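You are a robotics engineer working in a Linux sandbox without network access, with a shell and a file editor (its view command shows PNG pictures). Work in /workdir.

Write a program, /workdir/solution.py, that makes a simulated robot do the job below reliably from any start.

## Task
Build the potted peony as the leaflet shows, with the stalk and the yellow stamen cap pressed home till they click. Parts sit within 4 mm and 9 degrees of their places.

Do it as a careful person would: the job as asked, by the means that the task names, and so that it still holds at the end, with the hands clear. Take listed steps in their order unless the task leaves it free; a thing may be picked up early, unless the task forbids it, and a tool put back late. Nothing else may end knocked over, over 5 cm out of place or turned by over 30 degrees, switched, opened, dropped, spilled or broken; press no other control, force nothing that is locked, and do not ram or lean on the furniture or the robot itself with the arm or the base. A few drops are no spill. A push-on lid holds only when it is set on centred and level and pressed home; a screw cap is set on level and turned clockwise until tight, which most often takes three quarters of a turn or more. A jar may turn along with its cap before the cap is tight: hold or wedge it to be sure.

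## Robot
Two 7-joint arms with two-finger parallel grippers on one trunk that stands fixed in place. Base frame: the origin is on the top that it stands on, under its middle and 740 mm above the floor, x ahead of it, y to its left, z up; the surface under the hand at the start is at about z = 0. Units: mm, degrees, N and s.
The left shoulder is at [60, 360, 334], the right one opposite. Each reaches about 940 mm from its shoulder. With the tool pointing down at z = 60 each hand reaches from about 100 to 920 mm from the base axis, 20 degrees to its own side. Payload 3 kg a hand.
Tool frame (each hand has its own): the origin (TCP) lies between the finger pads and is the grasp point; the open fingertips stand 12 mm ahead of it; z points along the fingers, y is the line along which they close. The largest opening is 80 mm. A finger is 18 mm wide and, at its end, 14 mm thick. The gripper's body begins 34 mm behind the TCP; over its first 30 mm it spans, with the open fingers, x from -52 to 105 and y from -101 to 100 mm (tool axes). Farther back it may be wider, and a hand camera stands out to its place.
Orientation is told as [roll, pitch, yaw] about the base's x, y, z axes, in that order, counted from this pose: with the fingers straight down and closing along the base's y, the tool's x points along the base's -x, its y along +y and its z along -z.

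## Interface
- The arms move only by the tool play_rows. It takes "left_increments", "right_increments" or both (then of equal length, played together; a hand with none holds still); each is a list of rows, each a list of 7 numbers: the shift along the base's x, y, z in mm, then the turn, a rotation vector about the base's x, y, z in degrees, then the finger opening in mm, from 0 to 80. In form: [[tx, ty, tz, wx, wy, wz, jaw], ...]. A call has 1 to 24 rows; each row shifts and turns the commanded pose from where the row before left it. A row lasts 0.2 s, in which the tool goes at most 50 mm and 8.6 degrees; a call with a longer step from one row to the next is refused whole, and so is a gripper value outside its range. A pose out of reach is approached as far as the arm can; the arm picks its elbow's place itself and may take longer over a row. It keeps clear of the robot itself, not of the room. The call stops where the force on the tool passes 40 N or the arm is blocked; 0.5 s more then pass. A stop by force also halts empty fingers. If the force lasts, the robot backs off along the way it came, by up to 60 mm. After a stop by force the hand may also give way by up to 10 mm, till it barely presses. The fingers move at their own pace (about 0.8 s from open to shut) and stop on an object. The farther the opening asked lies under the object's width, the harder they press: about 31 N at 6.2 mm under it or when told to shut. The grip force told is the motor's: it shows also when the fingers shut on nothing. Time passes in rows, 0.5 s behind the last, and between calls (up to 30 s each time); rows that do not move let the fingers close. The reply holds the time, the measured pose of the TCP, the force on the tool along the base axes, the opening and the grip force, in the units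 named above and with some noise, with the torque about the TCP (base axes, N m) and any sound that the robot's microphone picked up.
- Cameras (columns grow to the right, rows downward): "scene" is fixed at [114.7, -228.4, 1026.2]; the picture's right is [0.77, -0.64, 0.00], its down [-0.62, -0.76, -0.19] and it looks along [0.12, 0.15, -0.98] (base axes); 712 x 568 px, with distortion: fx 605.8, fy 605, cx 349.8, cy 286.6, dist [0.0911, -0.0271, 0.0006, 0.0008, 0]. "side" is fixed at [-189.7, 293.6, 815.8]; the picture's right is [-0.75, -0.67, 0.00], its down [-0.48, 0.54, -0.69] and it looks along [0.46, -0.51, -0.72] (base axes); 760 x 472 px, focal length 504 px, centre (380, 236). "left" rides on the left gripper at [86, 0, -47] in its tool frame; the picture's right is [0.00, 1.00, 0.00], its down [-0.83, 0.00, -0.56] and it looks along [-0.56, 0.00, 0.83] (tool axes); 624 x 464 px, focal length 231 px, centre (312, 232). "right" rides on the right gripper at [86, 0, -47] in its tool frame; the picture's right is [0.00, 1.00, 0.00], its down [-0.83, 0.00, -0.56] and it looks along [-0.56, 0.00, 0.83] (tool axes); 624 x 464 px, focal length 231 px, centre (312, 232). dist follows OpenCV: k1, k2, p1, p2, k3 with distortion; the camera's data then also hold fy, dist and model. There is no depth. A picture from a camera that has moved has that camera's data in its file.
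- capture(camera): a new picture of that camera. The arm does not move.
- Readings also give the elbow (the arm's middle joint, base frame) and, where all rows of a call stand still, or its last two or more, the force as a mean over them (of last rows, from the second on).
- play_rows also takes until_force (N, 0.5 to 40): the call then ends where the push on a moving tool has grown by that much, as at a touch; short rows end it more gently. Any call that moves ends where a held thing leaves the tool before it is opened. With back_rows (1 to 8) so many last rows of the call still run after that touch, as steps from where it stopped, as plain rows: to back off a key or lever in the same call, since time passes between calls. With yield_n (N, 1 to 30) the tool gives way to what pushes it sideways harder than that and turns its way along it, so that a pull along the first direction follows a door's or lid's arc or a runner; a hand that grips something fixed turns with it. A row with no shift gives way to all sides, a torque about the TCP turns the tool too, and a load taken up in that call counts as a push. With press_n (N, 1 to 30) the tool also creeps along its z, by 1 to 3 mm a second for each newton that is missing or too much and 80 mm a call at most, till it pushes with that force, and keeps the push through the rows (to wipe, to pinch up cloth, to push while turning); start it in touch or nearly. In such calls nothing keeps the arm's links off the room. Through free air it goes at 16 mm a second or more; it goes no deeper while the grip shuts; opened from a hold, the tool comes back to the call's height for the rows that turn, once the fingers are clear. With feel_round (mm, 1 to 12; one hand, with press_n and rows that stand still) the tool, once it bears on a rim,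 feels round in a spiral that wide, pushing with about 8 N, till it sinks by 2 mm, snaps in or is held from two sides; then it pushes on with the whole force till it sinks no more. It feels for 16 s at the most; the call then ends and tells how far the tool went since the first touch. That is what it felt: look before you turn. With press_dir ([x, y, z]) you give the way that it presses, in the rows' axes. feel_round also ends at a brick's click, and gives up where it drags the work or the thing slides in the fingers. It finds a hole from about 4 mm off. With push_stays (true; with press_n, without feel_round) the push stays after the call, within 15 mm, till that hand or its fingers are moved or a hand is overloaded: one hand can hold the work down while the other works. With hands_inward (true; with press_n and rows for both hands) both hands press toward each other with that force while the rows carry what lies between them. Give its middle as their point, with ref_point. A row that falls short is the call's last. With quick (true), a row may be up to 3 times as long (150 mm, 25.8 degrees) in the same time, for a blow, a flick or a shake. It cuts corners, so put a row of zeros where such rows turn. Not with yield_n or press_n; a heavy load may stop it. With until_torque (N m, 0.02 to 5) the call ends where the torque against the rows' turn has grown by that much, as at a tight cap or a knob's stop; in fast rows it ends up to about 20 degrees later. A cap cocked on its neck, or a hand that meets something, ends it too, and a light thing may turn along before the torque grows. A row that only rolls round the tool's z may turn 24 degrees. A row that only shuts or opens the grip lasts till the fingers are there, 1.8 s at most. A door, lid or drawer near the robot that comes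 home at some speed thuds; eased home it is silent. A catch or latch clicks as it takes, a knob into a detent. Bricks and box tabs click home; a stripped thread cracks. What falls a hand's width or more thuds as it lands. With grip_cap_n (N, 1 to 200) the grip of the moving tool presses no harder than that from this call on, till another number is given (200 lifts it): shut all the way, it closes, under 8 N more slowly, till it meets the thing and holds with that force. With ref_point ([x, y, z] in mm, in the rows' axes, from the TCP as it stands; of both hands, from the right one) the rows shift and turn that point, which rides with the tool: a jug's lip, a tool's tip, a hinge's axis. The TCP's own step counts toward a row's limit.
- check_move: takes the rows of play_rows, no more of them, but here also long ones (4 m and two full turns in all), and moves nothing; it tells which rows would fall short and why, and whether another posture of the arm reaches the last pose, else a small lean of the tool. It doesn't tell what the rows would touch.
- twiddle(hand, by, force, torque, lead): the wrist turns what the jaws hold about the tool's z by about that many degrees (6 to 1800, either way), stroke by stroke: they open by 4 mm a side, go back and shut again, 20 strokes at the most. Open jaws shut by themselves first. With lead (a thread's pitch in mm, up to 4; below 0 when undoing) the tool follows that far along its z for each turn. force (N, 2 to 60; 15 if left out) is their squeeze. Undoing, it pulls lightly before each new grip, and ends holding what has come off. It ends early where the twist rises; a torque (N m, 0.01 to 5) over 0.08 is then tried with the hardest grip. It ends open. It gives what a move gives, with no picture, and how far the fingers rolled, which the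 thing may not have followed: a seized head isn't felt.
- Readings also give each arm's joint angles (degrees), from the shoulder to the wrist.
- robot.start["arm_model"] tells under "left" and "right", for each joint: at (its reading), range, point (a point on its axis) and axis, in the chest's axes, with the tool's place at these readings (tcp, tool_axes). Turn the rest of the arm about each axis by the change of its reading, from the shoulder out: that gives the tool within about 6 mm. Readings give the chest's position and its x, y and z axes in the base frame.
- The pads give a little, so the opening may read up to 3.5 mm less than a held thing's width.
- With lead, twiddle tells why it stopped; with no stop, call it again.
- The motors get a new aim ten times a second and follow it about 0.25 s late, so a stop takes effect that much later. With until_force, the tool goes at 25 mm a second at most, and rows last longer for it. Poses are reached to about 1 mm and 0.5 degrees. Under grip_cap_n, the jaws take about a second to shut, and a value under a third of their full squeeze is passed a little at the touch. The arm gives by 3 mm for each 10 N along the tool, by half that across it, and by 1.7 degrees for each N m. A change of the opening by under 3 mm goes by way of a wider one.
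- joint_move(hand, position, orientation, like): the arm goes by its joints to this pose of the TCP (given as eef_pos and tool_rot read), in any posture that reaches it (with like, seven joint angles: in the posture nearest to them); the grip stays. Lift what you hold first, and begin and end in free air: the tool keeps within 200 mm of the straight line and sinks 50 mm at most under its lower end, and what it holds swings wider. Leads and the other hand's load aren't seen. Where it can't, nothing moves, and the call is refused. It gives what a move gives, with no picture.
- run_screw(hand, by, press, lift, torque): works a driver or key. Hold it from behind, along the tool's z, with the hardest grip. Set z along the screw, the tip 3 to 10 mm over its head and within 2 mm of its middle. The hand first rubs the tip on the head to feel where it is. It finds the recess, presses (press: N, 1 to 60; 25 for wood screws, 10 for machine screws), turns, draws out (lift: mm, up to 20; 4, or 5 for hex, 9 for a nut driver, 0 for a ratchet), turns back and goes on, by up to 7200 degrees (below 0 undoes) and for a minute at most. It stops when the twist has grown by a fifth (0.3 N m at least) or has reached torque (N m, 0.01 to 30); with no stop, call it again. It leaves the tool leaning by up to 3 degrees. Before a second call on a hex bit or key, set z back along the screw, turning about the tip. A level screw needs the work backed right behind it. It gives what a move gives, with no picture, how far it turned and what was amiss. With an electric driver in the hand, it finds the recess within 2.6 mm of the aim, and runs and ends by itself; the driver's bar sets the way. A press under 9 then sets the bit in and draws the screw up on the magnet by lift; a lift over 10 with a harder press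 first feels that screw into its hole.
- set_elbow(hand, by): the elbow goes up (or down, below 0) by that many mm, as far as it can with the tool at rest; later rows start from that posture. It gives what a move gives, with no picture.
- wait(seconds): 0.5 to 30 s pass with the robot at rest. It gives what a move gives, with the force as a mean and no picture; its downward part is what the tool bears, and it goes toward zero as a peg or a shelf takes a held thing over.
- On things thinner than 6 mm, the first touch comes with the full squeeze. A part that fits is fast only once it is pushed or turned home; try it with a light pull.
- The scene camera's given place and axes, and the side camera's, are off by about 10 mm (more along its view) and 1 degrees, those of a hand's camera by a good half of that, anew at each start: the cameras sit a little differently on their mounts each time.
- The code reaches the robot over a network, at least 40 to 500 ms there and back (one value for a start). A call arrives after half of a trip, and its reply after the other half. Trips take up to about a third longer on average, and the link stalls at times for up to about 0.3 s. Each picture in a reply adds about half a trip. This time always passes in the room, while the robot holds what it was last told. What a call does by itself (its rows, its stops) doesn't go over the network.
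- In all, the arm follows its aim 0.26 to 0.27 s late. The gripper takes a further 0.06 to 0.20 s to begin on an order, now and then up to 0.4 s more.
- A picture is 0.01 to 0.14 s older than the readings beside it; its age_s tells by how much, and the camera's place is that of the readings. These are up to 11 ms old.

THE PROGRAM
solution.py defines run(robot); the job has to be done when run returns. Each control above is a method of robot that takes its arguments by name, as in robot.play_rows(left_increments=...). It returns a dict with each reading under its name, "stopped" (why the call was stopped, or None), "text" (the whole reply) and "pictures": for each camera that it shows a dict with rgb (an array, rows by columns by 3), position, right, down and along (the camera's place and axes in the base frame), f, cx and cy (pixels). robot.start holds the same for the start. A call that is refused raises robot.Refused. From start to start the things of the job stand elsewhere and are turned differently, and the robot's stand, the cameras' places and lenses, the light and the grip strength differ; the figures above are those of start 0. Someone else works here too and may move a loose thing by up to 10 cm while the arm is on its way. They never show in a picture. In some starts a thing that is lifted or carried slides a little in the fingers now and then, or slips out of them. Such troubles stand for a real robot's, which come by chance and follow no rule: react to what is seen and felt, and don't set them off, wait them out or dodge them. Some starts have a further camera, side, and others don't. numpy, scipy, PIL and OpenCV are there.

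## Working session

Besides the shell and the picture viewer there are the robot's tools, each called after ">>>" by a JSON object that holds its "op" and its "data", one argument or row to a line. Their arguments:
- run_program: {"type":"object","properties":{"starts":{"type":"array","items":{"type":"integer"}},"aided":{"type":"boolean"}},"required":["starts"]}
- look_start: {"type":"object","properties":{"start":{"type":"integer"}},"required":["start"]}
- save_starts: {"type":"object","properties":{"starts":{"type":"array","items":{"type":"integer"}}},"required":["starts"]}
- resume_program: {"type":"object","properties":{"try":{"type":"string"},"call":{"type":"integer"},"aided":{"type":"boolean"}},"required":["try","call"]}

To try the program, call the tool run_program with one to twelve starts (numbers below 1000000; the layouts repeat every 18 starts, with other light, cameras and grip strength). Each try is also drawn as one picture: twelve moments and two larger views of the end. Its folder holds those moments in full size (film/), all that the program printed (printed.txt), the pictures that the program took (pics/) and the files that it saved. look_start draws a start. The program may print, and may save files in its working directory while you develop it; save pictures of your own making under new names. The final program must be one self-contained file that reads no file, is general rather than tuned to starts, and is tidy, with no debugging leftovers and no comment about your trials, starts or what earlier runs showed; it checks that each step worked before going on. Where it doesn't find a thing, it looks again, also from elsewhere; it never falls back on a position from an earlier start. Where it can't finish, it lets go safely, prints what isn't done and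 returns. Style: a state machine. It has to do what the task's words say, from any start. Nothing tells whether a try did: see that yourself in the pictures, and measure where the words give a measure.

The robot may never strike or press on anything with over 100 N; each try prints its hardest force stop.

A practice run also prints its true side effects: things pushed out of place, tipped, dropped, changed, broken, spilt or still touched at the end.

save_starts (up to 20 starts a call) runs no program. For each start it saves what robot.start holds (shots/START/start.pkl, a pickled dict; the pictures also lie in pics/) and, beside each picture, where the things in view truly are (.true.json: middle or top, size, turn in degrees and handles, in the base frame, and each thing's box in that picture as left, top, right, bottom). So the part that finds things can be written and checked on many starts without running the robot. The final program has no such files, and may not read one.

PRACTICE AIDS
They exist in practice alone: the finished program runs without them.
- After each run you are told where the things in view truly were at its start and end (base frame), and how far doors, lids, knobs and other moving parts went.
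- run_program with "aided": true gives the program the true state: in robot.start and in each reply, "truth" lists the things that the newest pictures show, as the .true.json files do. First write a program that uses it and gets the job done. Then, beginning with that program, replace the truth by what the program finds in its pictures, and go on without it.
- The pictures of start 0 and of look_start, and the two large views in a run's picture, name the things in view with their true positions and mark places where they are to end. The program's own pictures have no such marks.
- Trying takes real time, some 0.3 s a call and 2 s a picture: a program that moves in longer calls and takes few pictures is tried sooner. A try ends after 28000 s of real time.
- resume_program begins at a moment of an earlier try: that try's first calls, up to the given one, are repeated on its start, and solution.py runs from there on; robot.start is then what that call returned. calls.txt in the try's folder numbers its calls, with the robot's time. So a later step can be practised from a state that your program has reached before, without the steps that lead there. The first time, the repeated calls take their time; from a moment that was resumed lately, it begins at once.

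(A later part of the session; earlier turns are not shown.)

```bash
cd /workdir; cat src/30_camera.py src/34_outline.py
```

```text
# ---------------------------------------------------------------------------------------------------- hand cameras

PALM_ROWS = 28
FAINT = 0.035
LENS = pose((86, 0, -47), turn(Y, -34.15)[:3, :3] @ np.array([Y, -X, Z]).T)


class Picture:
    """A picture of a hand camera. The camera's pose has x to the right, y down and z along the view."""

    def __init__(self, hand, data, mount_error, tool, blockers):
        self.hand, self.rgb, self.focal, self.tool, self.blockers = hand, data["rgb"], data["f"], tool, blockers
        self.centre = np.array([data["cx"], data["cy"]]) - 0.5
        self.camera = tool @ LENS @ mount_error

    @property
    def eye(self):
        return self.camera[:3, 3]

    def project(self, points):
        local = apply(inverse(self.camera), points)
        return local[..., :2] / np.maximum(local[..., 2:], 1e-3) * self.focal + self.centre

    def rays(self, pixels):
        return np.c_[(pixels - self.centre) / self.focal, np.ones(len(pixels))]

    @cached_property
    def free_range(self):
        """How far the view is free of the robot, at every third pixel."""
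        rows, columns = np.mgrid[1:self.rgb.shape[0]:3, 1:self.rgb.shape[1]:3]
        rays = unit(self.rays(np.c_[columns.ravel(), rows.ravel()])) @ self.camera[:3, :3].T
        ranges = free_ranges(self.eye, rays, self.blockers).reshape(rows.shape).astype(np.float32)
        ranges[rows > self.rgb.shape[0] - PALM_ROWS] = 0
        ranges[[0, -1]] = ranges[:, [0, -1]] = 0
        return cv2.erode(ranges, np.ones((2, 2)))

    def shows(self, points):
        return np.linalg.norm(points - self.eye, axis=-1) < sample(self.free_range, (self.project(points) - 1) / 3)

    def chroma(self):
        """The logarithms of red and of blue over green."""
        logs = np.log(cv2.GaussianBlur(self.rgb.astype(np.float32), (0, 0), 0.8) + 6)
        return logs[..., [0, 2]] - logs[..., [1]]

    @cached_property
    def slopes(self):
        """How fast each colour changes to the right and downward, for the brightness there."""
        smooth = cv2.GaussianBlur(self.rgb.astype(np.float32), (0, 0), 0.7)
        level = 8 * (cv2.GaussianBlur(smooth.mean(2), (0, 0), 2)[..., None] + 25)
        return [cv2.Sobel(smooth, -1, dx, 1 - dx) / level for dx in (1, 0)]

    @cached_property
    def edges(self):
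        """Cosine and sine of twice the direction across the edge at each pixel; near nought where there is none."""
        dx, dy = self.slopes
        xx, yy, xy = (dx * dx).sum(2), (dy * dy).sum(2), (dx * dy).sum(2)
        around = cv2.GaussianBlur(xx + yy, (0, 0), 1.5)
        return np.dstack([xx - yy, 2 * xy]) / (0.6 * (xx + yy) + 0.4 * around + FAINT ** 2)[..., None]

    @cached_property
    def wide_edges(self):
        return 2 * cv2.GaussianBlur(self.edges, (0, 0), 2.5)


def free_ranges(eye, rays, blockers):
    """How far each ray of unit length goes before it meets one of the spheres."""
    offsets = blockers[:, :3] - eye
    along = rays @ offsets.T
    inside = blockers[:, 3] ** 2 - (offsets ** 2).sum(1) + along ** 2
    return np.where((inside > 0) & (along > 0), along - np.sqrt(np.abs(inside)), FAR).min(-1, initial=FAR)


def sample(image, pixels):
    flat = np.reshape(pixels, (-1, 2)).astype(np.float32)
    padded = np.resize(flat, (len(flat) // 1024 + 1, 1024, 2))
    values = cv2.remap(image, padded, None, cv2.INTER_LINEAR, borderMode=cv2.BORDER_REPLICATE)
    return values.reshape((-1,) + image.shape[2:])[:len(flat)].reshape(np.shape(pixels)[:-1] + image.shape[2:])


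def viewing_pose(eye, target, roll, lift):
    """The tool pose that puts the camera at the eye, with the target so many degrees over the picture's middle."""
    camera = with_axis(pose(eye, DOWN) @ turn(Z, 90.0), np.subtract(target, eye))
    return camera @ turn(Z, -float(roll)) @ turn(X, -float(lift)) @ inverse(LENS)


def matched_features(pictures):
    """Rays, each in its camera's axes, to the features that pairs of pictures share, and the pairs' numbers."""
    sift = cv2.SIFT_create(900, contrastThreshold=0.02, enable_precise_upscale=True)
    found = [sift.detectAndCompute(cv2.cvtColor(p.rgb, cv2.COLOR_RGB2GRAY), None) for p in pictures]
    pairs, first, second = [], [], []
    for i, j in itertools.combinations(range(len(pictures)), 2):
        if min(len(found[i][0]), len(found[j][0])) < 2:
            continue
        for best, runner_up in cv2.BFMatcher().knnMatch(found[i][1], found[j][1], k=2):
            a, b = found[i][0][best.queryIdx].pt, found[j][0][best.trainIdx].pt
            if best.distance < 0.7 * runner_up.distance and np.hypot(a[0] - b[0], a[1] - b[1]) > 4:
                pairs.append((i, j))
                first.append(pictures[i].rays(np.array([a]))[0])
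                second.append(pictures[j].rays(np.array([b]))[0])
    return np.array(pairs), np.array(first), np.array(second)


def calibrate(pictures):
    """How far each camera sits off its stated place: the errors that make the rays to shared features meet."""
    pairs, first, second = matched_features(pictures)
    if len(pairs) < 200:
        raise Setback("too few features to calibrate the cameras")

    def errors(x):
        return {hand: pose(v[:3], Rotation.from_rotvec(v[3:] / 100).as_matrix())
                for hand, v in zip(HANDS, x.reshape(2, 6))}

    def misses(x):
        cameras = np.array([p.tool @ LENS @ errors(x)[p.hand] for p in pictures])
        a, b = cameras[pairs[:, 0]], cameras[pairs[:, 1]]
        ray_a, ray_b = np.einsum("nij,nj->ni", a[:, :3, :3], first), np.einsum("nij,nj->ni", b[:, :3, :3], second)
        baseline = b[:, :3, 3] - a[:, :3, 3]
        line_a = np.einsum("nji,nj->ni", a[:, :3, :2], np.cross(baseline, ray_b))
        line_b = np.einsum("nji,nj->ni", b[:, :3, :2], np.cross(baseline, ray_a))
        scale = np.sqrt((line_a ** 2).sum(1) + (line_b ** 2).sum(1))
        return pictures[0].focal * (np.cross(baseline, ray_a) * ray_b).sum(1) / scale

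    x = np.zeros(12)
    for tolerance in 3, 1, 0.3:
        x = least_squares(misses, x, loss="cauchy", f_scale=tolerance).x
    dbg("calibration", len(pairs), (np.abs(misses(x)) < 0.5).mean(), x)  #DBG
    if (np.abs(misses(x)) < 0.7).mean() < 0.35:
        raise Setback("the cameras' pictures do not agree")
    return errors(x)


# ---------------------------------------------------------------------------------------------------- outlines

SPACING = 1.3


@dataclass
class Outline:
    """Points on a part's edges, in the part's frame.

    A point shows if one of its two faces is turned to the camera. One with a side lies on the left or right
    silhouette of a round wall. The slack tells how far the true edge may lie off the point.
    """
    points: np.ndarray
    tangents: np.ndarray
    faces: np.ndarray
    sides: np.ndarray
    slack: np.ndarray

    def __add__(self, other):
        return Outline(*[np.concatenate(pair) for pair in zip(vars(self).values(), vars(other).values())])

    def seen(self, picture, poses):
        """For each pose: the points, their pixels, the direction across the edge there, and which of them show."""
        rotations, places = poses[:, :3, :3], poses[:, None, :3, 3]
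        eye = (picture.eye - places) @ rotations
        grazing = self.points[:, 0] / np.hypot(eye[..., 0], eye[..., 1])
        round_by = np.arctan2(eye[..., 1], eye[..., 0]) + self.sides * np.arccos(np.clip(grazing, -1, 1))
        on_wall = heading(np.degrees(round_by)) * self.points[:, :1] + self.points * Z
        local = np.where(self.sides[:, None] == 0, self.points, on_wall)
        points = local @ rotations.transpose(0, 2, 1) + places
        pixels = picture.project(points)
        along = picture.project(points + 0.1 * self.tangents @ rotations.transpose(0, 2, 1)) - pixels
        across = along[..., ::-1] * [1, -1] / (np.linalg.norm(along, axis=-1, keepdims=True) + 1e-9)
        facing = np.einsum("pni,nki->pnk", unit(eye - local), self.faces).max(-1) > 0.08
        return points, pixels, across, np.where(self.sides == 0, facing, grazing < 0.5) & picture.shows(points)


def rim(radius, z, face, outward=True, slack=0.15):
    """A round edge of an end face that looks up (1) or down (-1); an outward one also shows from the side."""
    radial = circle(1, 0, min(60, int(2 * np.pi * radius / SPACING)))
    end = np.tile(face * Z, (len(radial), 1))
    return Outline(radius * radial + z * Z, np.cross(Z, radial), np.stack([end, radial if outward else end], 1),
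                   np.zeros(len(radial)), np.full(len(radial), slack))


def wall(radius, bottom, top, slack=0.15):
    heights = np.linspace(bottom + 1, top - 1, min(30, int((top - bottom) / SPACING))).repeat(2)
    count = len(heights)
    return Outline(radius * X + heights[:, None] * Z, np.tile(Z, (count, 1)), np.zeros((count, 2, 3)),
                   np.resize([1, -1], count), np.full(count, slack))


def tube(radius, bore, bottom, top):
    return (rim(radius, top, 1) + rim(bore, top, 1, False) + wall(radius, bottom, top)
            + rim(radius, bottom, -1) + rim(bore, bottom, -1, False))


def leaves(margin, count, slack=0.3):
    """Leaves all round, the first along x, from points on one margin of it."""
    curve = CubicSpline(np.linspace(0, 1, len(margin)), margin)
    shares = np.linspace(0.08, 0.95, int(margin[-1][0] / 4) + 3)
    copies = [turn(Z, 360 * k / count)[:3, :3] * [1, side, 1] for k in range(count) for side in (1, -1)]
    points = np.concatenate([curve(shares) @ c.T for c in copies])
    return Outline(points, np.concatenate([unit(curve(shares, 1)) @ c.T for c in copies]),
                   np.tile([Z, -Z], (len(points), 1, 1)), np.zeros(len(points)), np.full(len(points), slack))


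def doubled(across):
    return np.stack([across[..., 0] ** 2 - across[..., 1] ** 2, 2 * across[..., 0] * across[..., 1]], -1)


def agreement(outline, pictures, poses, wide=False):
    """How well edges in the pictures run along the outline at each pose: the sum, and over how many points."""
    total, count = 0, 0
    for picture in pictures:
        _, pixels, across, shown = outline.seen(picture, poses)
        likeness = (sample(picture.wide_edges if wide else picture.edges, pixels) * doubled(across)).sum(-1)
        total, count = total + (likeness * shown).sum(1), count + shown.sum(1)
    return total, count


def best_shift(outline, pictures, guess, reach):
    """The guess shifted, within the reach along each axis, to where the outline fits best, and its merit."""
    shifts = np.stack(np.meshgrid(*[np.linspace(-r, r, 2 * int(r / 0.7) + 1) for r in reach]), -1).reshape(-1, 3)
    pivot, merits = apply(guess, outline.points[0] * Z), np.zeros(len(shifts))
    for picture in pictures:
        _, pixels, across, shown = [a[0] for a in outline.seen(picture, guess[None])]
        if not shown.any():
            continue
        moves = np.clip(picture.project(pivot + shifts) - picture.project(pivot), -100, 100)
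        corner, start = np.floor(pixels[shown].min(0)), np.floor(moves.min(0))
        spots = np.round(pixels[shown] - corner).astype(int)
        stencil = np.zeros((*(spots.max(0)[::-1] + 1), 2), np.float32)
        np.add.at(stencil, (spots[:, 1], spots[:, 0]), doubled(across[shown]))
        size = (spots.max(0) + moves.max(0) - start).astype(int) + 3
        window = cv2.warpAffine(picture.edges, np.c_[np.eye(2), -corner - start], tuple(size))
        merits += sample(cv2.matchTemplate(window, stencil, cv2.TM_CCORR), moves - start) - 0.3 * shown.sum()
    return merits.max(), shifted(guess, shifts[merits.argmax()])


def turned_about(p, pivot, rotations):
    """The pose turned about a point on its z, by each of the rotations in its own axes."""
    return p @ pose(pivot * Z) @ rotations @ pose(-pivot * Z)


def leanings(most, step):
    """Rotations that lean z in all directions, by up to so many degrees."""
    return np.array([pose()] + [turn(heading(azimuth), float(step * k)) for k in range(1, int(most / step) + 1)
                                for azimuth in np.arange(6 * k) * 60 / k])


def refine(outline, pictures, guess, firmness):
    """The pose that lays the outline on the nearest edges; its axis stays within about so many degrees."""
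    found, steps = guess, np.arange(-5, 5.1, 0.5)
    for width in 2.5, 2, 1.5, 1.2, 1, 1, 1:
        pivot = apply(found, outline.points[0] * Z)
        axis = np.outer(found[:3, 2], found[:3, 2])
        terms = [np.eye(3, 6) * 0.3, np.c_[np.zeros((3, 3)), (np.eye(3) - axis) * 57 / firmness + 5 * axis]]
        misses = [np.zeros(3), np.cross(found[:3, 2], guess[:3, 2]) * 57 / firmness]
        for picture in pictures:
            points, pixels, across, shown = [a[0] for a in outline.seen(picture, found[None])]
            points, pixels, across = points[shown], pixels[shown], across[shown]
            lines = pixels[:, None] + steps[:, None] * across[:, None]
            dx, dy = [sample(slope, lines) * across[:, None, [k]] for k, slope in enumerate(picture.slopes)]
            strength = np.linalg.norm(dx + dy, axis=-1)
            before, peak, after = strength[:, :-2], strength[:, 1:-1], strength[:, 2:]
            offsets = steps[1:-1] + 0.25 * (after - before) / np.maximum(2 * peak - before - after, 1e-6)
            rates = np.stack([((picture.project(points + 0.01 * way) - pixels) * across).sum(1) * 100
                              for way in np.eye(3)], 1)
            slack = np.hypot(outline.slack[shown] * np.linalg.norm(rates, axis=1), 0.3)[:, None]
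            trust = ((peak >= before) & (peak > after)) * peak ** 2 / (peak ** 2 + FAINT ** 2) \
                * np.exp(-0.5 * (offsets / (2 * width * slack)) ** 2)
            pick = np.arange(len(points)), trust.argmax(1)
            weights = np.sqrt(trust[pick]) / slack[:, 0] / 3
            terms.append(np.c_[rates, np.cross(points - pivot, rates)] * weights[:, None])
            misses.append(offsets[pick] * weights)
        step = np.linalg.lstsq(np.concatenate(terms), np.concatenate(misses), rcond=None)[0]
        found = pose(pivot + step[:3], Rotation.from_rotvec(step[3:]).as_matrix()) @ pose(-pivot) @ found
    return found


@dataclass(eq=False)
class Shape:
    """What a thing is known by in a picture: a small core, and all its edges, which repeat so often round its axis."""
    core: Outline
    whole: Outline
    folds: int = 0

    def swing(self, pictures, guess):
        """The guess leant and spun about its core to where the far edges fit best."""
        spins = turn(Z, np.arange(0, 360 / self.folds, 3.0) if self.folds else np.zeros(1))
        rotations = (leanings(12, 3)[:, None] @ spins).reshape(-1, 4, 4)
        poses = turned_about(guess, self.core.points[0, 2], rotations)
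        total, count = agreement(self.whole, pictures, poses, wide=True)
        return poses[np.argmax(total - 0.2 * count)]

    def merit(self, pictures, place):
        total, count = agreement(self.whole, pictures, place[None])
        return total[0] - 0.3 * count[0]

    def fit(self, pictures, guesses, reach, firmness=15):
        """The pose near one of the guesses that the pictures bear out, or None; what was expected needs less proof."""
        placed = sorted((best_shift(self.core, pictures, guess, reach) for guess in guesses), key=lambda p: -p[0])
        poses = [refine(self.core, pictures, p, min(firmness, 5)) for _, p in placed[:4]]
        if self.whole is not self.core:
            poses = [refine(self.whole, pictures, self.swing(pictures, p), firmness) for p in poses]
        best = max(poses, key=lambda p: self.merit(pictures, p))
        total, count = np.array([agreement(self.core, [picture], best[None]) for picture in pictures])[..., 0].T
        surprise = np.linalg.norm(apply(best - guesses[0], self.core.points[0] * Z))
        need = count * (0.38 if len(guesses) == 1 and surprise < 2.5 else 0.5)
        dbg_fit(self, pictures, poses, best, total, count)  #DBG
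        return best if (total >= 0.8 * need).all() and total.sum() > need.sum() and count.min() >= 10 else None

    def still_at(self, picture, place):
        """Whether the picture gives no cause to doubt that the thing is at this place."""
        nearest = best_shift(self.whole, [picture], place, (2, 2, 0))[1]
        total, count = agreement(self.whole, [picture], nearest[None])
        dbg("  still at", total / np.maximum(count, 1), count, nearest[:3, 3] - place[:3, 3])  #DBG
        return count[0] < 25 or total[0] > 0.3 * count[0]
```

```bash
cd /workdir; cat src/36_parts.py src/50_survey.py
```

```text
# ---------------------------------------------------------------------------------------------------- the parts

@dataclass
class Grip:
    """How the fingers take a part: the tool's pose in the part's frame before and after they shut."""
    cost: float
    taken: np.ndarray
    held: np.ndarray
    opening: float
    width: float

    def standing(self, lean):
        """The part's pose with its foot on the ground, leaning so far that the hand, on the side of +x, rises."""
        return pose(lean / 7 * Z) @ turn(Y, -float(lean)) @ turn(Z, -azimuth_of(-self.held[:3, 2]))

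    def can_stand_it(self):
        spheres = moved_balls(self.standing(15) @ self.held, hand_balls(self.opening))
        return (spheres[:, 2] - spheres[:, 3]).min() > 1


@dataclass(eq=False)
class Kind:
    """A sort of part. Its length is that of its hub; its sight, the elevations from which the hub shows."""
    colour: str
    length: float
    radius: float
    shape: Shape
    bulk: list
    grips: list
    sight: tuple = (15, 25, 35)
    rolls: bool = False

    def solids(self, place, slop=0.0):
        return [Solid(place @ s.at, (s.half[0], s.half[1], s.half[2] + slop), s.radius + slop) for s in self.bulk]

    def middle(self, place):
        return apply(place, self.length / 2 * Z)

    def footprint(self, points):
        """How far points lie outside of the part, as seen from above; a long one lies along x."""
        if self is STALK:
            return np.hypot(np.maximum(np.abs(points[..., 0]) - self.length / 2, 0), points[..., 1]) - self.radius
        if not self.shape.folds:
            return np.hypot(points[..., 0], points[..., 1]) - self.radius
        margin = self.shape.whole.points[len(self.shape.core.points):, :2].reshape(self.shape.folds, -1, 2)
        blades = [cv2.convexHull(np.r_[blade, [[0, 0]]].astype(np.float32)) for blade in margin]
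        return np.reshape([-max(cv2.pointPolygonTest(blade, point, True) for blade in blades)
                           for point in points[..., :2].reshape(-1, 2).tolist()], points.shape[:-1])

    def spheres(self):
        """Spheres that cover the part."""
        if self.radius < 10:
            return balls(4 * Z, (self.length - 4) * Z, int(self.length / 14) + 1, self.radius + 4)
        height = max(s.at[2, 3] + s.half[2] for s in self.bulk)
        size = min(height / 2 + 1, 18)
        levels = np.linspace(height - size + 3, size, int(height / size / 1.5) or 1)
        return np.concatenate([np.c_[np.r_[circle(self.radius + 5 - size, z, 12), [z * Z]], np.full(13, size)] for z in levels])


def side_grips(place, roll, spins, opening, width, leans=(0, 12, 21, 28, 35, 44, 51, 56)):
    """The fingers shut on two sides; the tool may lean about the line along which they shut."""
    tools = [(abs(lean) / 1.5, turn(Z, float(spin)) @ pose(place, DOWN) @ turn(Z, float(roll + flip)) @ turn(Y, float(lean)))
             for spin in spins for flip in (0, 180) for lean in {*leans, *np.negative(leans)}]
    return [Grip(cost, tool, tool, opening, width) for cost, tool in tools]


def awkward(grips):
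    return [replace(grip, cost=grip.cost + 40) for grip in grips]


def rim_grips(place, lean, settled):
    """One finger in the bowl and one outside; the ring swings round till its petals lie flat between them."""
    return [Grip(0, *[turn(Z, float(spin)) @ pose(place) @ turn(Y, float(angle)) @ pose(rotation=DOWN) @ turn(Z, roll)
                      for angle in (lean, settled)], 28, 11)
            for spin in range(0, 360, 15) for roll in (90.0, -90.0)]


def lying_grips(kind, place):
    """Grips on a part that lies on its side: slanting from its top end, or on its two ends."""
    upward = turn(Z, azimuth_of(place[2, :3]))
    ends = [pose()] + [pose(kind.length * Z) @ turn(X, 180.0)] * (kind is SLEEVE)
    grips = []
    for slant, flip, inset, end in itertools.product((43, 47, 55, 61, 66, 78, 90), (0.0, 180.0), (2, 5, 8), ends):
        corner = pose((1 - kind.radius, 0, kind.length - inset)) @ turn(Y, float(slant)) @ pose(rotation=DOWN)
        tool = corner @ pose((-9 * (slant < 90), 0, -FINGERTIP)) @ turn(Z, flip)
        grips.append(Grip(abs(slant - 47) / 3 + 2 * abs(inset - 4), upward @ end @ tool, tool, 2 * kind.radius + 14,
                          2 * kind.radius))
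    flat = on_its_side(kind, kind.radius * Z, 0) @ turn(Z, 180.0)
    for grip in awkward(side_grips((0, 0, 17.5), 90, [0], kind.length + 18, kind.length)) * (kind is not STALK):
        grips.append(replace(grip, taken=upward @ inverse(flat) @ grip.taken, held=inverse(flat) @ grip.held))
    return grips


def grips_at(kind, place):
    return lying_grips(kind, place) if lies(place) else kind.grips


def hub(radius, top, wall_from):
    return rim(radius, top - 0.4, 1) + rim(BORE, top - 0.3, 1, False) + wall(radius, wall_from, top)


def spray(margin, grip_at, width):
    reach, half_width = margin[-1][0], max(point[1] for point in margin)
    blades = [Solid(turn(Z, 120.0 * k) @ pose((0.6 * reach, 0, 13)), (0.4 * reach - half_width, 0, 8), half_width + 1)
              for k in range(3)]
    return Kind("green", 16, reach, Shape(hub(7.2, 16, 5), hub(7.2, 16, 5) + leaves(margin, 3), 3),
                blades + [cylinder(pose(), 9, 0, 16)], side_grips((grip_at, 0, 20), 0, (0, 120, 240), width + 20, width),
                (20, 30, 40))


def petal_ring(colour, inner, outer, grips, sight):
    """A bowl of two layers of petals, each given by the radius and the height of its rim."""
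    core = hub(7.4, 16, 7)
    bulk = [cylinder(pose(), 0.65 * outer[0], 0, 12), cylinder(pose(), outer[0] + 1.5, 12, inner[1] + 1)]
    return Kind(colour, 16, outer[0], Shape(core, core + rim(*inner, 1, slack=0.8) + rim(*outer, 1, slack=0.8)),
                bulk, grips, sight)


def plain(outline):
    return Shape(outline, outline)


def stalk_tip(top, bare):
    """The stalk's upper end at this height, with so much of it bare."""
    return rim(3.9, top - 1.8, 1) + rim(2.5, top, 1, False) + wall(3.85, top - bare, top - 1)


BORE = 4.65
ALL_ROUND = range(0, 180, 15)
SOCKET_MOUTH, SOCKET_FLOOR, COLLAR_TOP = 65, 36, 56.5
SOCKET = rim(6, SOCKET_MOUTH, 1, False) + rim(9.2, 64.4, 1)
FOOT, TIP = rim(3.9, 1.5, -1) + wall(3.85, 1, 30), stalk_tip(210, 25)
SHAFT = wall(3.85, 30, 50) + rim(7.2, 55, 1, slack=0.5) + wall(3.85, 62, 150)
STALK_FOOT = Shape(FOOT, FOOT + SHAFT)

POT = Kind("green", 0, 44, Shape(SOCKET, SOCKET + rim(44.25, 70, 1, False, 0.3) + rim(48, 69, 1, slack=0.3)),
           [cylinder(pose(), 42, 0, 35), cylinder(pose(), 45, 35, 56), cylinder(pose(), 49.5, 56, 71)], [])
STALK = Kind("green", 210, 4, Shape(TIP, TIP + wall(3.85, 150, 185) + SHAFT), [cylinder(pose(), 4, 0, 210)],
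             side_grips((0, 0, 200), 0, ALL_ROUND, 30, 7.5, (0, 15)), (20, 30, 40), True)
SLEEVE = Kind("green", 25, 7, plain(tube(7, BORE, 0.2, 24.7)), [cylinder(pose(), 7, 0, 25)],
              side_grips((0, 0, 20.5), 0, ALL_ROUND, 32, 13.5), rolls=True)
CAP_BODY = rim(7.8, 17, 1) + wall(7.8, 0, 17) + rim(7.7, 0.2, -1)
CAP_BORE = rim(4.5, 0, -1, False)
CAP = Kind("yellow", 20, 8, Shape(CAP_BODY, CAP_BODY + rim(7.8, 8.7, 0, slack=0.5) + CAP_BORE + CAP_BORE),
           [cylinder(pose(), 8, 0, 20)], side_grips((0, 0, 23), 0, ALL_ROUND, 32, 15, (0, 12, 21))
           + side_grips((0, 0, 20), 0, ALL_ROUND, 32, 15, (28, 35, 44, 51, 56)), rolls=True)
LARGE_SPRAY = spray([(7, 1.8, 5.7), (19.9, 9.8, 11.3), (32.8, 15.9, 16.1), (45.7, 16.9, 19.1), (58.6, 11.7, 19.7),
                     (71.5, 0, 18.1)], 42, 34)
SMALL_SPRAY = spray([(7, 1.6, 4.8), (16, 7.4, 10.7), (25, 11.7, 15.4), (34, 12.3, 18.4), (43, 8.6, 19.1), (52, 0, 17.6)],
                    31, 25)
SEPAL = [(8, 1.6, 7), (11.7, 4.3, 9.7), (15.5, 5.7, 11.7), (19.2, 5.5, 12.9), (22.9, 3.9, 13), (26.6, 0, 11.9)]
CALYX = Kind("green", 14, 26.6, Shape(hub(8.3, 14.3, 2), hub(8.3, 14.3, 2) + leaves(SEPAL, 5), 5),
             [cylinder(pose(), 27, 0, 15)], side_grips((3, 0, 17.5), 90, range(0, 360, 72), 66, 45)
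             + awkward(side_grips((23, 0, 17.5), 0, range(0, 360, 72), 26, 11)), (20, 30, 40))
LARGE_RING = petal_ring("pale", (47.5, 31.5), (52.5, 26.3), rim_grips((45, 0, 30), 31, 48), (27, 33, 39))
MEDIUM_RING = petal_ring("pink", (37.75, 31), (42.75, 25.2), rim_grips((36, 0, 30.5), 26, 43), (32, 38, 44))
SMALL_RING = petal_ring("pink", (25, 25.8), (27.75, 21.5), side_grips((0, 0, 24), 0, ALL_ROUND, 72, 53.5), (36, 42, 48))

# In the leaflet's order.
PARTS = {"pot": POT, "stalk": STALK, "large leaf spray": LARGE_SPRAY, "lower sleeve": SLEEVE,
         "small leaf spray": SMALL_SPRAY, "upper sleeve": SLEEVE, "calyx": CALYX, "large petal ring": LARGE_RING,
         "medium petal ring": MEDIUM_RING, "small petal ring": SMALL_RING, "stamen cap": CAP}
TIP_HEIGHT = SOCKET_FLOOR + STALK.length


def seat_height(name):
    """How high over the pot's bottom the part's foot belongs."""
    if name == "stalk":
        return SOCKET_FLOOR
    below = list(PARTS)[2:list(PARTS).index(name)]
    return SOCKET_FLOOR + COLLAR_TOP + sum(PARTS[other].length for other in below)


# ---------------------------------------------------------------------------------------------------- the overview

def table_grid(step, height):
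    xs, ys = np.arange(-40, 760, step), np.arange(-620, 620, step)
    return np.stack(np.broadcast_arrays(xs[:, None], ys[None, :], float(height)), -1)


def middle_of(layers):
    """The median over the pictures that show a place; NaN where none does."""
    ordered, count = np.sort(layers, 0), np.isfinite(layers).sum(0)
    return np.take_along_axis(ordered, np.maximum(count - 1, 0)[None] // 2, 0)[0]


def chroma_at(picture, points):
    """The picture's chroma at the points; NaN where it does not show them."""
    return np.where(picture.shows(points)[..., None], sample(picture.chroma(), picture.project(points)), np.nan)


def find_mat(pictures):
    """The pose of the blue-grey mat's middle on the wooden table."""
    step = 2.5
    grid = table_grid(step, MAT_TOP)
    blueness = np.clip(middle_of(np.array([chroma_at(p, grid) @ [-1, 1] for p in pictures])), -0.55, 0.1)
    blueness = np.nan_to_num(blueness - np.nanmean(blueness)).astype(np.float32)
    offsets = np.stack(np.broadcast_arrays(np.arange(-76, 77)[:, None], np.arange(-128, 129)[None, :], 0), -1) * step
    best = 0, None
    for yaw in np.arange(-6, 6.1, 1.0):
        beyond = (np.abs(apply(turn(Z, -yaw), offsets))[..., :2] - MAT_HALF).max(-1)
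        kernel = (-np.clip(beyond / step, -1, 1) * (np.abs(beyond) < 15)).astype(np.float32)
        score = cv2.filter2D(blueness, -1, 2 * kernel / np.abs(kernel).sum(), borderType=cv2.BORDER_CONSTANT)
        if score.max() > best[0]:
            best = score.max(), pose(grid[np.unravel_index(score.argmax(), score.shape)] * [1, 1, 0]) @ turn(Z, yaw)
    dbg("mat", best[0], best[1], azimuth_of(best[1][:3, 0]))  #DBG
    if best[0] < 0.08:
        raise Setback("the mat is not to be seen")
    return best[1]


def overviews(eye, target, roll):
    """Views of the target from about this eye, with about this roll."""
    return [Option(abs(twist) / 3 + rise / 4 + lift / 4, [viewing_pose(eye + rise * Z, target, roll + twist, lift)])
            for twist in (0, -20, 20, -45, 45, -80, 80) for rise in (0, 50) for lift in (0, 20)]


def first_views(hand):
    return overviews(np.array([400, 230 * SIDE[hand], 440]), np.array([310, 80 * SIDE[hand], 0]), 0)


# Eye and target for the left hand in the mat's frame, and the camera's roll; the right hand's are mirrored.
TABLE_VIEWS = [((-110, 210, 400), (-120, 230, 0), 0), ((-120, 50, 400), (-150, 50, 0), -25),
               ((70, 250, 400), (80, 250, 0), 25), ((60, 60, 400), (60, 60, 0), -20)]
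LEAFLET_VIEWS = [((40, 90, 330), (230, 20, 130), 0), ((130, 0, 380), (210, 0, 100), -75),
                 ((60, 200, 340), (220, 40, 120), 80), ((150, 110, 390), (200, 30, 90), 150)]


def survey_views(hand, mat, views):
    mirror = np.array([1, SIDE[hand], 1])
    return [overviews(apply(mat, eye * mirror), apply(mat, target * mirror), roll * SIDE[hand])
            for eye, target, roll in views]


# Chroma less that of the mat, which takes out the cast of the camera and the light.
COLOURS = {"ground": [(0, 0), (0.23, -0.27), (0.1, -0.07), (-0.8, 0)], "green": [(-0.25, -0.57)], "pale": [(0.28, 0)],
           "pink": [(0.6, 0.14), (1.05, 0.22)], "yellow": [(0.27, -1.0)]}
MAP_STEP = 2.0
LEVEL = 2.5


def mat_chroma(pictures, mat):
    points = apply(mat, np.stack(np.meshgrid(*[np.arange(-h, h, 8) for h in MAT_HALF], [MAT_TOP]), -1).reshape(-1, 3))
    return np.nanmedian([chroma_at(picture, points) for picture in pictures], (0, 1))


def colour_maps(pictures, casts, height, screens):
    """The table from above, in a plane at this height: how much of each colour each place has in most pictures."""
    grid, shares = table_grid(MAP_STEP, height), {colour: [] for colour in COLOURS}
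    for picture in pictures:
        chroma = (chroma_at(picture, grid) - casts[picture.hand]).astype(np.float32)
        rays = grid[::3, ::3] - picture.eye
        hidden = free_ranges(picture.eye, unit(rays), screens) < np.linalg.norm(rays, axis=-1)
        hidden |= angle_between(rays, -Z) > 58
        chroma[cv2.resize(hidden.astype(np.uint8), chroma.shape[1::-1]) > 0] = np.nan
        nearness = {colour: sum(((chroma[..., 0] - red) ** 2 + (chroma[..., 1] - blue) ** 2 + 0.002) ** -2
                                for red, blue in samples) for colour, samples in COLOURS.items()}
        for colour in COLOURS:
            shares[colour].append(nearness[colour] / sum(nearness.values()))
    return {colour: np.nan_to_num(middle_of(np.array(layers))) for colour, layers in shares.items()}


def spot(kind, maps, taken):
    """Where, outside of the solids, the part's footprint stands out best: its pose on the table, or None."""
    grid, share = table_grid(MAP_STEP, 20), maps[kind.colour].copy()
    marked = share > 0.02
    share[marked] *= Solids(taken).clearances(grid[marked][:, None], 0.0) > 1
    half = int(max(kind.radius, kind.length / 2) / MAP_STEP) + 12
    span = np.arange(-half, half + 1) * MAP_STEP
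    offsets = np.stack(np.broadcast_arrays(span[:, None], span, 0.0), -1)
    best, margin = (0.45 if kind.radius > 40 else 0.28, None), 8 if kind.rolls else 4
    spins = np.arange(0, 360 / kind.shape.folds, 8.0) if kind.shape.folds else [0.0]
    for spin in np.arange(0, 180, 2.5) if kind is STALK else spins:
        beyond = kind.footprint(apply(turn(Z, -spin), offsets))
        inside, around = beyond < -1, (beyond > margin) & (beyond < margin + 8)
        score = cv2.filter2D(share, -1, inside / inside.sum() - around / around.sum(), borderType=cv2.BORDER_CONSTANT)
        if score.max() > best[0]:
            place = grid[np.unravel_index(score.argmax(), score.shape)]
            best = score.max(), pose((*place[:2], MAT_TOP / 2)) @ turn(Z, spin)
    dbg("  spot", kind.colour, kind.radius, best[0], best[1] if best[1] is None else best[1][:2, 3])  #DBG
    return best[1]


def on_its_side(kind, middle, azimuth):
    return pose(middle) @ turn(Z, float(azimuth)) @ turn(Y, 90.0) @ pose(-kind.length / 2 * Z)


def lies(place):
    return angle_between(place[:3, 2], Z) > 60


def at_rest(kind, found):
    """The measured pose made true to the mat or the table, where it lies about flat on one of them."""
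    axis = found[:3, 2] * [1, 1, 0] if lies(found) else Z
    pivot = kind.length / 2 if lies(found) else kind.shape.core.points[0, 2]
    flat = with_axis(found @ pose(pivot * Z), axis) @ pose(-pivot * Z)
    bottom = flat[2, 3] - kind.radius * lies(found)
    ground = MAT_TOP * (bottom > MAT_TOP / 2)
    level = angle_between(found[:3, 2], axis) < (LEVEL if kind is POT else 4) and abs(bottom - ground) < 3
    return shifted(flat, (ground - bottom) * Z) if level else found


def resting_poses(kind, place):
    """Guesses at how a part seen there may rest: upright, leaning, or on its side."""
    x, y, _ = kind.middle(place)
    if kind is STALK:
        return [place] + [on_its_side(kind, (x, y, 10), azimuth_of(-place[:3, 2]))] * int(lies(place))
    upright = turned_about(pose((x, y, MAT_TOP / 2)), kind.shape.core.points[0, 2], leanings(12 if kind is POT else 48, 12))
    return list(upright) + [on_its_side(kind, (x, y, 12), azimuth) for azimuth in range(0, 360, 15)] * kind.rolls


# ---------------------------------------------------------------------------------------------------- close views

EYE_TO_TOOL = [(abs(lift - 20) / 5, turn(Z, float(roll)) @ turn(X, -float(lift)) @ inverse(LENS))
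               for roll in range(0, 360, 30) for lift in (12, 28)]


def eyes_round(centre, elevations, ranges=(125, 165, 205)):
    """Places for the camera all round the centre, each with a cost."""
    middle = elevations[len(elevations) // 2]
    return [((distance - ranges[0]) / 4 + abs(elevation - middle) / 3, centre + distance * heading(azimuth, elevation))
            for azimuth in range(0, 360, 20) for elevation in elevations for distance in ranges]


def apart_from(picture, centre, eyes):
    """The eyes from which the centre is seen across the way that the picture shows it, the squarest cheapest."""
    angles = angle_between(np.array([eye for _, eye in eyes]) - centre, picture.eye - centre)
    return [(cost + max(0, 55 - angle, angle - 120) / 1.5, eye) for (cost, eye), angle in zip(eyes, angles) if angle > 30]


def seek_plant(pictures, plant, height):
    """Where the plant, built up to this height, may have been moved to: the pose that suits the pictures best."""
    outline = POT.shape.whole + wall(40, 25, 45, 1.0)
    if height > SOCKET_FLOOR:
        outline += stalk_tip(TIP_HEIGHT, TIP_HEIGHT - height)
    steps = np.arange(-112, 113, 3.5)
    poses = np.array([shifted(plant, (x, y, 0)) for x in steps for y in steps if np.hypot(x, y) < 114])
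    total, count = agreement(outline, pictures, poses, wide=True)
    best = np.argmax(total - 0.2 * count)
    dbg("  plant sought", total[best] / max(count[best], 1), count[best], poses[best])  #DBG
    return poses[best] if total[best] > 0.4 * count[best] + 10 else plant


def line_is_free(eye, point, solids, from_point=12):
    reach = np.linalg.norm(eye - point)
    return solids.clearances(point + np.arange(from_point, reach, 4)[:, None] * unit(eye - point), 0.0) > 1.5


def views_from(eyes, target):
    options = []
    for cost, eye in eyes:
        camera = with_axis(pose(eye, DOWN), target - eye)
        options += [Option(cost + extra, [camera @ to_tool]) for extra, to_tool in EYE_TO_TOOL]
    return options
```

```bash
cd /workdir; cat src/40_motion.py
```

```text
# ---------------------------------------------------------------------------------------------------- the room

MAT_HALF = np.array([145, 280])
MAT_TOP = 8
HOLDER = np.array([115, -250, 0])
PEGS = [(5, 85, 0), (85, 70, 0)]


def robot_stand():
    base = pose()
    return [cylinder(base, 54, 0, 47), Solid(pose(35 * Z), (30, 30, 35), 12), cylinder(base, 36, 0, 90),
            box(base, (-90, -30, 80), (73, 30, 113)), box(base, (-90, -37, 80), (0, 37, 137)), cylinder(base, 24, 0, 1200)]


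def walls(mat):
    """The walls and the shelf, and the room behind the robot, which it does not see."""
    return [box(mat, (375, -FAR, 0), (FAR, FAR, FAR)), box(mat, (-FAR, -FAR, 0), (FAR, -635, FAR)),
            box(mat, (170, -FAR, 680), (FAR, FAR, FAR)), box(pose(), (-FAR, -FAR, 0), (-300, FAR, FAR))]


def leaflet_frame(mat):
    return mat @ pose((158, 0, 0)) @ turn(Y, 29.5)


def furniture(mat):
    """What stands round the mat: walls and shelf, the leaflet on its stand, the basket and the folded shirts."""
    return walls(mat) + [box(leaflet_frame(mat), (0, -214, 0), (16, 214, 313)),
                         box(mat, (160, -214, 0), (375, 214, 9)), box(mat, (250, -175, 0), (375, 175, 160)),
                         box(mat, (300, -175, 0), (375, 175, 270)), Solid(mat @ pose((131, -480, 33)), (120, 120, 33), 15),
                         box(mat, (-15, 298, 0), (195, 540, 50))]


def table_and_mat(mat):
    return [box(pose(), (-FAR, -FAR, -FAR), (FAR, FAR, 0)), box(mat, (*(-MAT_HALF - 2), 0), (*(MAT_HALF + 2), MAT_TOP)),
            cylinder(mat @ pose(HOLDER), 19, 0, 38)] + [cylinder(mat @ pose(peg), 6, 0, 24) for peg in PEGS]


def unseen_parts(mat):
    """What to keep out of before the parts have been found."""
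    return [box(mat, (-400, -500, 0), (300, 500, 100)), cylinder(mat @ pose(HOLDER), 40, 0, 235)]


def unknown_room():
    """What to keep out of before the mat has been seen."""
    base = pose()
    return [box(base, (-FAR, -FAR, -FAR), (FAR, FAR, 0)), box(base, (250, -FAR, 0), (FAR, FAR, 270)),
            box(base, (690, -FAR, 0), (FAR, FAR, FAR)), box(base, (-FAR, -FAR, 0), (FAR, -540, FAR)),
            box(base, (485, -FAR, 680), (FAR, FAR, FAR))]


# ---------------------------------------------------------------------------------------------------- moving

ARM_ROOM = 10
TRAVEL_ROOM = 22
TIGHT_ROOM = 9
VIEW_ROOM = 20
SNUG = 0.5
BUMP = 6.0
WIDE_OPEN = 80.0
OPEN_POSTURE = np.array([0, -30, 0, 120, 0, 80, 0.0])
BENDS = np.concatenate([reach * heading(np.arange(0, 360, 30), rise) for reach in (40, 75) for rise in (10, 40, 65)])


@dataclass
class Option:
    """A way to do something: the tool travels to the path's first pose, slides along it, and may go onward from there."""
    cost: float
    path: list
    opening: float = WIDE_OPEN
    onward: list = ()
    detail: object = None
    posture: np.ndarray = None


def along(path):
    """Poses on the straight lines through the path, after its first."""
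    return [between(a, b, share) for a, b in zip(path, path[1:]) for share in (1 / 3, 2 / 3, 1)]


class Planner:
    """Collision checks and plans for one arm, while all else stays where it is."""

    def __init__(self, arms, hand):
        self.arms, self.hand, self.arm, self.now = arms, hand, arms.kinematics[hand], arms.posture(hand)
        self.solids = Solids(arms.solids())
        self.other_arm = np.r_[arms.spheres(OTHER[hand]), arms.claimed[OTHER[hand]]] + [0, 0, 0, 6]

    def hand_gaps(self, tools, spheres, solids):
        """The least room that spheres on the tool have to the solids and the other arm, for each tool pose."""
        tools = np.asarray(tools)
        centres = spheres[:, :3] @ tools[:, :3, :3].transpose(0, 2, 1) + tools[:, None, :3, 3]
        return np.minimum(solids.clearances(centres, spheres[:, 3]),
                          sphere_clearances(self.other_arm, centres, spheres[:, 3]))

    def gaps(self, postures, on_tool, solids):
        """The least room that the arm has to the solids, the other arm and itself, for each posture."""
        centres, radii, links = self.arm.body(postures, on_tool)
        moving = links >= 2
        room = [solids.clearances(centres[:, moving], radii[moving] + ARM_ROOM * (links[moving] < 7)),
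                sphere_clearances(self.other_arm, centres[:, moving], radii[moving])]
        squares = (centres ** 2).sum(-1)
        for near, far, least in (links <= 2, links >= 5, 8), (links == 5, links == 8, -12):
            products = centres[:, near] @ centres[:, far].transpose(0, 2, 1)
            apart = np.sqrt(np.abs(squares[:, near, None] + squares[:, None, far] - 2 * products))
            room.append(3 * ((apart - radii[near, None] - radii[far]).min((1, 2)) - least))
        return np.min(room, 0)

    def glide(self, posture, path, opening, solids):
        """The postures in which the bare hand slides along the path, or None where it cannot."""
        passed = self.arm.follow(posture, along(path))
        return passed if passed is not None and self.gaps(passed, hand_balls(opening), solids).min() >= SNUG else None

    def bends(self, near, opening, load, solids):
        """Poses with some room, from which the bare hand can slide to this one, and get back with its load."""
        tools = np.tile(near, (5, len(BENDS), 1, 1))
        tools[..., :3, 3] += np.multiply.outer([0.1, 0.25, 0.5, 0.75, 1], BENDS)
        gaps = np.minimum(self.hand_gaps(np.concatenate(tools), hand_balls(opening), self.solids),
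                          self.hand_gaps(np.concatenate(tools), load, solids) + 4).reshape(5, -1)
        return tools[-1, (gaps.min(0) > SNUG) & (gaps[-1] > 10)]

    def posture_costs(self, postures):
        travel = np.abs(postures - self.now) @ JOINT_LEVERS / 160
        return travel + 1.5 * np.maximum(0, 18 - self.arm.slack(postures)) + np.abs(postures[:, 2]) / 10

    def with_posture(self, option, solids):
        """The option with the best posture to start it in, or None."""
        loaded, bare = self.arms.on_tool(self.hand, option.opening), hand_balls(option.opening)
        goal, steps = option.path[-1], along([*option.path, *option.onward])
        room = self.hand_gaps(steps, bare, solids).min() if steps else PLENTY
        if room < SNUG or self.hand_gaps(option.path[:1], loaded, self.solids)[0] < (5 if steps else VIEW_ROOM):
            return None
        postures = self.arm.solutions(goal)
        if not len(postures):
            return None
        postures = postures[np.argsort(self.posture_costs(postures))[:60]]
        gaps = self.gaps(postures, bare, solids) if steps else self.gaps(postures, loaded, self.solids)
        costs = option.cost + self.posture_costs(postures) + 0.5 * np.maximum(0, 32 - gaps) + 3 * max(0, 6 - room)
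        for k in [k for k in np.argsort(costs) if gaps[k] > (SNUG if steps else 12)][:15:3]:
            if not steps:
                return replace(option, cost=costs[k], posture=postures[k])
            back = self.glide(postures[k], option.path[::-1], option.opening, solids)
            if back is None or self.gaps(back[-1], loaded, self.solids)[0] < 4:
                continue
            on = self.glide(postures[k], [goal, *option.onward], option.opening, solids) if option.onward else back
            if on is not None:
                cramped = max(0, 12 - self.arm.slack(np.r_[back, on]).min())
                return replace(option, cost=costs[k] + 1.5 * cramped, posture=back[-1])
        return None

    def feasible(self, options, solids):
        """The options that the arm can carry out, each with its posture, the likely ones first."""
        starts, goals = [np.reshape([o.path[k] for o in options], (-1, 4, 4)) for k in (0, -1)]
        likeness = (starts[:, :3, :3] * self.arms.tool(self.hand)[:3, :3]).sum((1, 2))
        order = np.argsort([o.cost for o in options] + np.degrees(np.arccos(np.clip(likeness / 2 - 0.5, -1, 1))) / 18)
        bulk = np.r_[PALM_BALLS, CAMERA_BALLS, WRIST_BALLS]
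        for first in range(0, len(order), 40):
            batch = order[first:first + 40]
            free = (self.hand_gaps(starts[batch], bulk, self.solids) > 5) & (self.hand_gaps(goals[batch], bulk, solids) > 0)
            yield from filter(None, (self.with_posture(options[k], solids) for k in batch[free]))

    def way_into_the_open(self, posture, on_tool):
        """Postures, each a small step on from the one before, that have more and more room."""
        way, room = [posture], self.gaps(posture, on_tool, self.solids)[0]
        for _ in range(10):
            steps = self.arms.random.normal(size=(60, 7)) * (8 + max(room, 0) / 2) / JOINT_LEVERS
            tried = np.clip(way[-1] + steps, self.arm.low + 4, self.arm.high - 4)
            gaps = self.gaps(tried, on_tool, self.solids)
            if gaps.max() > room:
                way, room = way + [tried[gaps.argmax()]], gaps.max()
            if room > PLENTY - 3:
                break
        return way

    def route(self, goal):
        """Postures that lead to the goal with straight joint moves: two trees grow from the ends till they meet."""
        on_tool, ends, random = self.arms.on_tool(self.hand), [self.now, goal], self.arms.random
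        trail = self.arms.trail[self.hand][::-1]
        narrows = np.array(ends + trail)
        least = np.maximum(self.gaps(narrows, on_tool, self.solids) - 2, [-FAR] * 2 + [4] * len(trail))

        def farthest(start, target):
            """How far the straight way from the start to the target is free, as a share of it."""
            shares = np.linspace(0, 1, int(np.abs(target - start) @ JOINT_LEVERS / 24) + 2)
            for first in range(1, len(shares), 24):
                passed = start + shares[first:first + 24, None] * (target - start)
                need = (least + 0.03 * np.abs(passed[:, None] - narrows) @ JOINT_LEVERS).min(1)
                tight = self.gaps(passed, on_tool, self.solids) < np.minimum(need, room)
                if tight.any():
                    return shares[first + tight.argmax() - 1]
            return 1

        def grow(tree, target, way=None):
            """Adds a branch toward the target to the tree, a list of ways from its root; tells whether it got there."""
            way = way or min(tree, key=lambda w: np.square((w[-1] - target) * JOINT_LEVERS).sum())
            share = farthest(way[-1], target)
            if share > 0:
                tree.append(way + [way[-1] + (share if share == 1 else 0.8 * share) * (target - way[-1])])
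            return share == 1

        room = TRAVEL_ROOM
        if farthest(*ends) == 1:
            return [goal]
        trees = [[[end]] for end in ends]
        for tree, end in zip(trees, ends):
            for posture in self.way_into_the_open(end, on_tool)[1:]:
                grow(tree, posture)
        for count in range(220):
            tree, other = trees[count % 2], trees[1 - count % 2]
            if count == 30:
                tree.append([self.now])
                all(grow(tree, posture, tree[-1]) for posture in trail)
            elif count == 70:
                room = TIGHT_ROOM
            if grow(other, tree[-1][-1]):
                way, route = trees[0][-1] + trees[1][-1][::-1], [self.now]
                while len(way) > 1:
                    way = way[next(k for k in range(len(way) - 1, 0, -1) if k == 1 or farthest(way[0], way[k]) == 1):]
                    route.append(way[0])
                return route[1:]
            about = other[random.integers(len(other))][-1] * 0.7 + 0.3 * random.choice([*ends, OPEN_POSTURE])
            spread = random.uniform(8, 35) * np.array([1, 1, 1, 1, 1.5, 1.2, 1.5])
            tried = np.clip(about + random.normal(size=(12, 7)) * spread, self.arm.low + 6, self.arm.high - 6)
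            grow(other, tried[self.gaps(tried, on_tool, self.solids).argmax()])
        return None


class Arms:
    """Both arms: their readings, what stands round them, and their motion."""

    def __init__(self, robot):
        self.robot = robot
        self.reply = robot.start
        self.kinematics = {hand: Kinematics(hand, robot.start) for hand in HANDS}
        self.jaws = dict.fromkeys(HANDS, WIDE_OPEN)
        self.mount_error = dict.fromkeys(HANDS, pose())
        self.load = dict.fromkeys(HANDS, np.zeros((0, 4)))
        self.claimed = dict.fromkeys(HANDS, np.zeros((0, 4)))
        self.trail = {hand: [] for hand in HANDS}
        self.whim = 0.0
        self.room = unknown_room()
        self.things = {}
        self.sounds = []
        self.random = np.random.default_rng(0)

    # readings

    def posture(self, hand):
        return np.array(self.reply[hand + "_joint angles"], float)

    def tool(self, hand):
        return tool_pose(self.reply[hand + "_eef_pos"], self.reply[hand + "_tool_rot"])

    def opening(self, hand):
        return self.reply[hand + "_opening"]

    def note(self, reply):
        self.reply = reply
        self.sounds.append(str(reply.get("heard") or ""))
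        return reply["stopped"]

    def heard_click(self):
        return any("snap" in sound or "click" in sound for sound in self.sounds)

    def spheres(self, hand, loaded=True):
        on_tool = self.on_tool(hand) if loaded else hand_balls(self.opening(hand))
        centres, radii, _ = self.kinematics[hand].body(self.posture(hand), on_tool)
        return np.c_[centres[0], radii]

    def claim(self, hand, path):
        """Keeps the other arm out of the room that this one will need along the path; None gives the room back."""
        passed = self.kinematics[hand].follow(self.posture(hand), along(path)) if path else None
        self.claimed[hand] = np.zeros((0, 4))
        if passed is not None:
            centres, radii, _ = self.kinematics[hand].body(passed[1::2], self.on_tool(hand))
            self.claimed[hand] = np.concatenate([np.c_[c, radii] for c in centres])

    def on_tool(self, hand, opening=None):
        """Spheres for the hand on its way: with its load, and with no gap between the fingers."""
        opening = self.opening(hand) if opening is None else opening
        gap = [balls((0, -opening / 3, z), (0, opening / 3, z), 3, 12) for z in (0, -20)]
        return np.concatenate([hand_balls(opening), self.load[hand]] + gap)

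    def capture(self, hand):
        tool = self.tool(hand)
        fingers = moved_balls(tool, hand_balls(self.opening(hand))[-2 * len(FINGER_BALLS):])
        blockers = np.r_[fingers, self.spheres(OTHER[hand], loaded=False)]
        picture = Picture(hand, self.robot.capture(camera=hand)["pictures"][hand], self.mount_error[hand], tool, blockers)
        dbg_picture(picture)  #DBG
        return picture

    # planning

    def solids(self, ignore=()):
        return robot_stand() + self.room + [s for name, shape in self.things.items() if name not in ignore for s in shape]

    def can_slide(self, hand, path, opening):
        return Planner(self, hand).glide(self.posture(hand), path, opening, Solids(self.solids())) is not None

    def ranked(self, hand, options, ignore=(), enough=10):
        """Some options that the arm can carry out, each with its posture, the best first.

        The things to ignore count at the first pose only, and so does the load.
        """
        options = [replace(o, cost=o.cost + self.whim * self.random.random()) for o in options]
        found = Planner(self, hand).feasible(options, Solids(self.solids(ignore)))
        return sorted(itertools.islice(found, enough), key=lambda o: o.cost)

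    # motion

    def joint_move(self, hand, goal):
        """A straight joint move, in halves where the tool would swing wide or the robot finds it too long."""
        start = self.posture(hand)
        way = self.kinematics[hand].frames(np.linspace(start, goal, 12))[:, -1, :3, 3]
        swing = np.linalg.norm(way - np.linspace(way[0], way[-1], 12), axis=1).max()
        if swing < 110 and min(way[0, 2], way[-1, 2]) - way[:, 2].min() < 25:
            try:
                return self.go_to_posture(hand, goal)
            except Refusal:
                if np.abs(goal - start) @ JOINT_LEVERS < 250:
                    raise
        self.joint_move(hand, (start + goal) / 2)
        self.joint_move(hand, goal)

    def go_to_posture(self, hand, goal):
        tool = self.kinematics[hand].tool(goal)
        _state["from"] = self.posture(hand)  #DBG
        try:
            stopped = self.note(self.robot.joint_move(
                hand=hand, position=tool[:3, 3].tolist(), orientation=tool_angles(tool).tolist(), like=goal.tolist()))
        except self.robot.Refused as refusal:
            dbg_joints(hand, goal, self.posture(hand), True)  #DBG
            raise Refusal(str(refusal)) from refusal
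        dbg_joints(hand, goal, self.posture(hand))  #DBG
        if stopped:
            raise Setback(f"the {hand} arm was stopped on its way: {stopped}")

    def travel(self, hand, options):
        """Takes an arm to the start of the first of the ranked options that it can get to."""
        cut_off = []
        for option in options:
            if len(cut_off) >= 4 or any(np.abs(option.posture - p) @ JOINT_LEVERS < 400 for p in cut_off):
                continue
            route = Planner(self, hand).route(option.posture)
            if route is None:
                dbg("no route")  #DBG
                cut_off.append(option.posture)
                continue
            try:
                for posture in route:
                    self.trail[hand].append(self.posture(hand))
                    self.joint_move(hand, posture)
            except Refusal:
                continue
            return option
        dbg("  options", len(options), hand)  #DBG
        raise Refusal("no free way for the arm")

    def rows(self, hand, steps, **limits):
        """Plays steps of shift and turn, with the jaws as last told; tells why they were stopped."""
        rows = [[*map(float, step), self.jaws[hand]] for step in steps]
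        for first in range(0, len(rows), 24):
            if self.note(self.robot.play_rows(**{hand + "_increments": rows[first:first + 24]}, **limits)):
                break
        dbg_slid(self, hand)  #DBG
        return self.reply["stopped"]

    def slide(self, hand, goal, pace=15.0, **limits):
        """Moves the tool in a straight line, by so many mm a row."""
        shift, twist = difference(self.tool(hand), goal)
        count = int(max(np.linalg.norm(shift) / pace, np.linalg.norm(twist) / 5)) + 1
        dbg_slide(self, hand, goal)  #DBG
        return self.rows(hand, [np.r_[shift, twist] / count] * count, **limits)

    def settle(self, hand, goal):
        """Slides to the goal and takes out what is left of the distance."""
        for _ in range(3):
            stopped = self.slide(hand, goal, 5, until_force=BUMP)
            if stopped:
                raise Setback(f"the {hand} hand was stopped: {stopped}")
            shift, twist = difference(self.tool(hand), goal)
            if np.linalg.norm(shift) < 0.45 and np.linalg.norm(twist) < 0.4:
                return
        if np.linalg.norm(shift) > 2:
            raise Setback(f"the {hand} hand fell short")

    def rest(self, hand, count=1):
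        return self.rows(hand, [np.zeros(6)] * count)

    def set_jaws(self, hand, opening):
        if opening != self.jaws[hand] or opening > self.opening(hand) + 2:
            self.jaws[hand] = float(opening)
            self.rest(hand)

    def go_home(self, hand):
        homes = [Option(k, [tool_pose((x, SIDE[hand] * y, z), (0, 0, 0))])
                 for k, (x, y, z) in enumerate([(360, 370, 400), (400, 330, 420), (420, 380, 380)])]
        if all(np.linalg.norm(self.tool(hand)[:3, 3] - home.path[0][:3, 3]) > 5 for home in homes):
            self.travel(hand, self.ranked(hand, homes))
        self.trail[hand].clear()
        if not len(self.load[hand]):
            self.set_jaws(hand, WIDE_OPEN)

    def park(self, hand):
        """Takes the arm out of the way; where the other one bars its way, that one goes first."""
        try:
            self.go_home(hand)
        except Refusal:
            self.go_home(OTHER[hand])
            self.go_home(hand)

    def look(self, hand, views):
        """Takes a picture from the first of the ranked views that the arm can get to."""
        self.travel(hand, views)
        self.rest(hand)
        return self.capture(hand)
```

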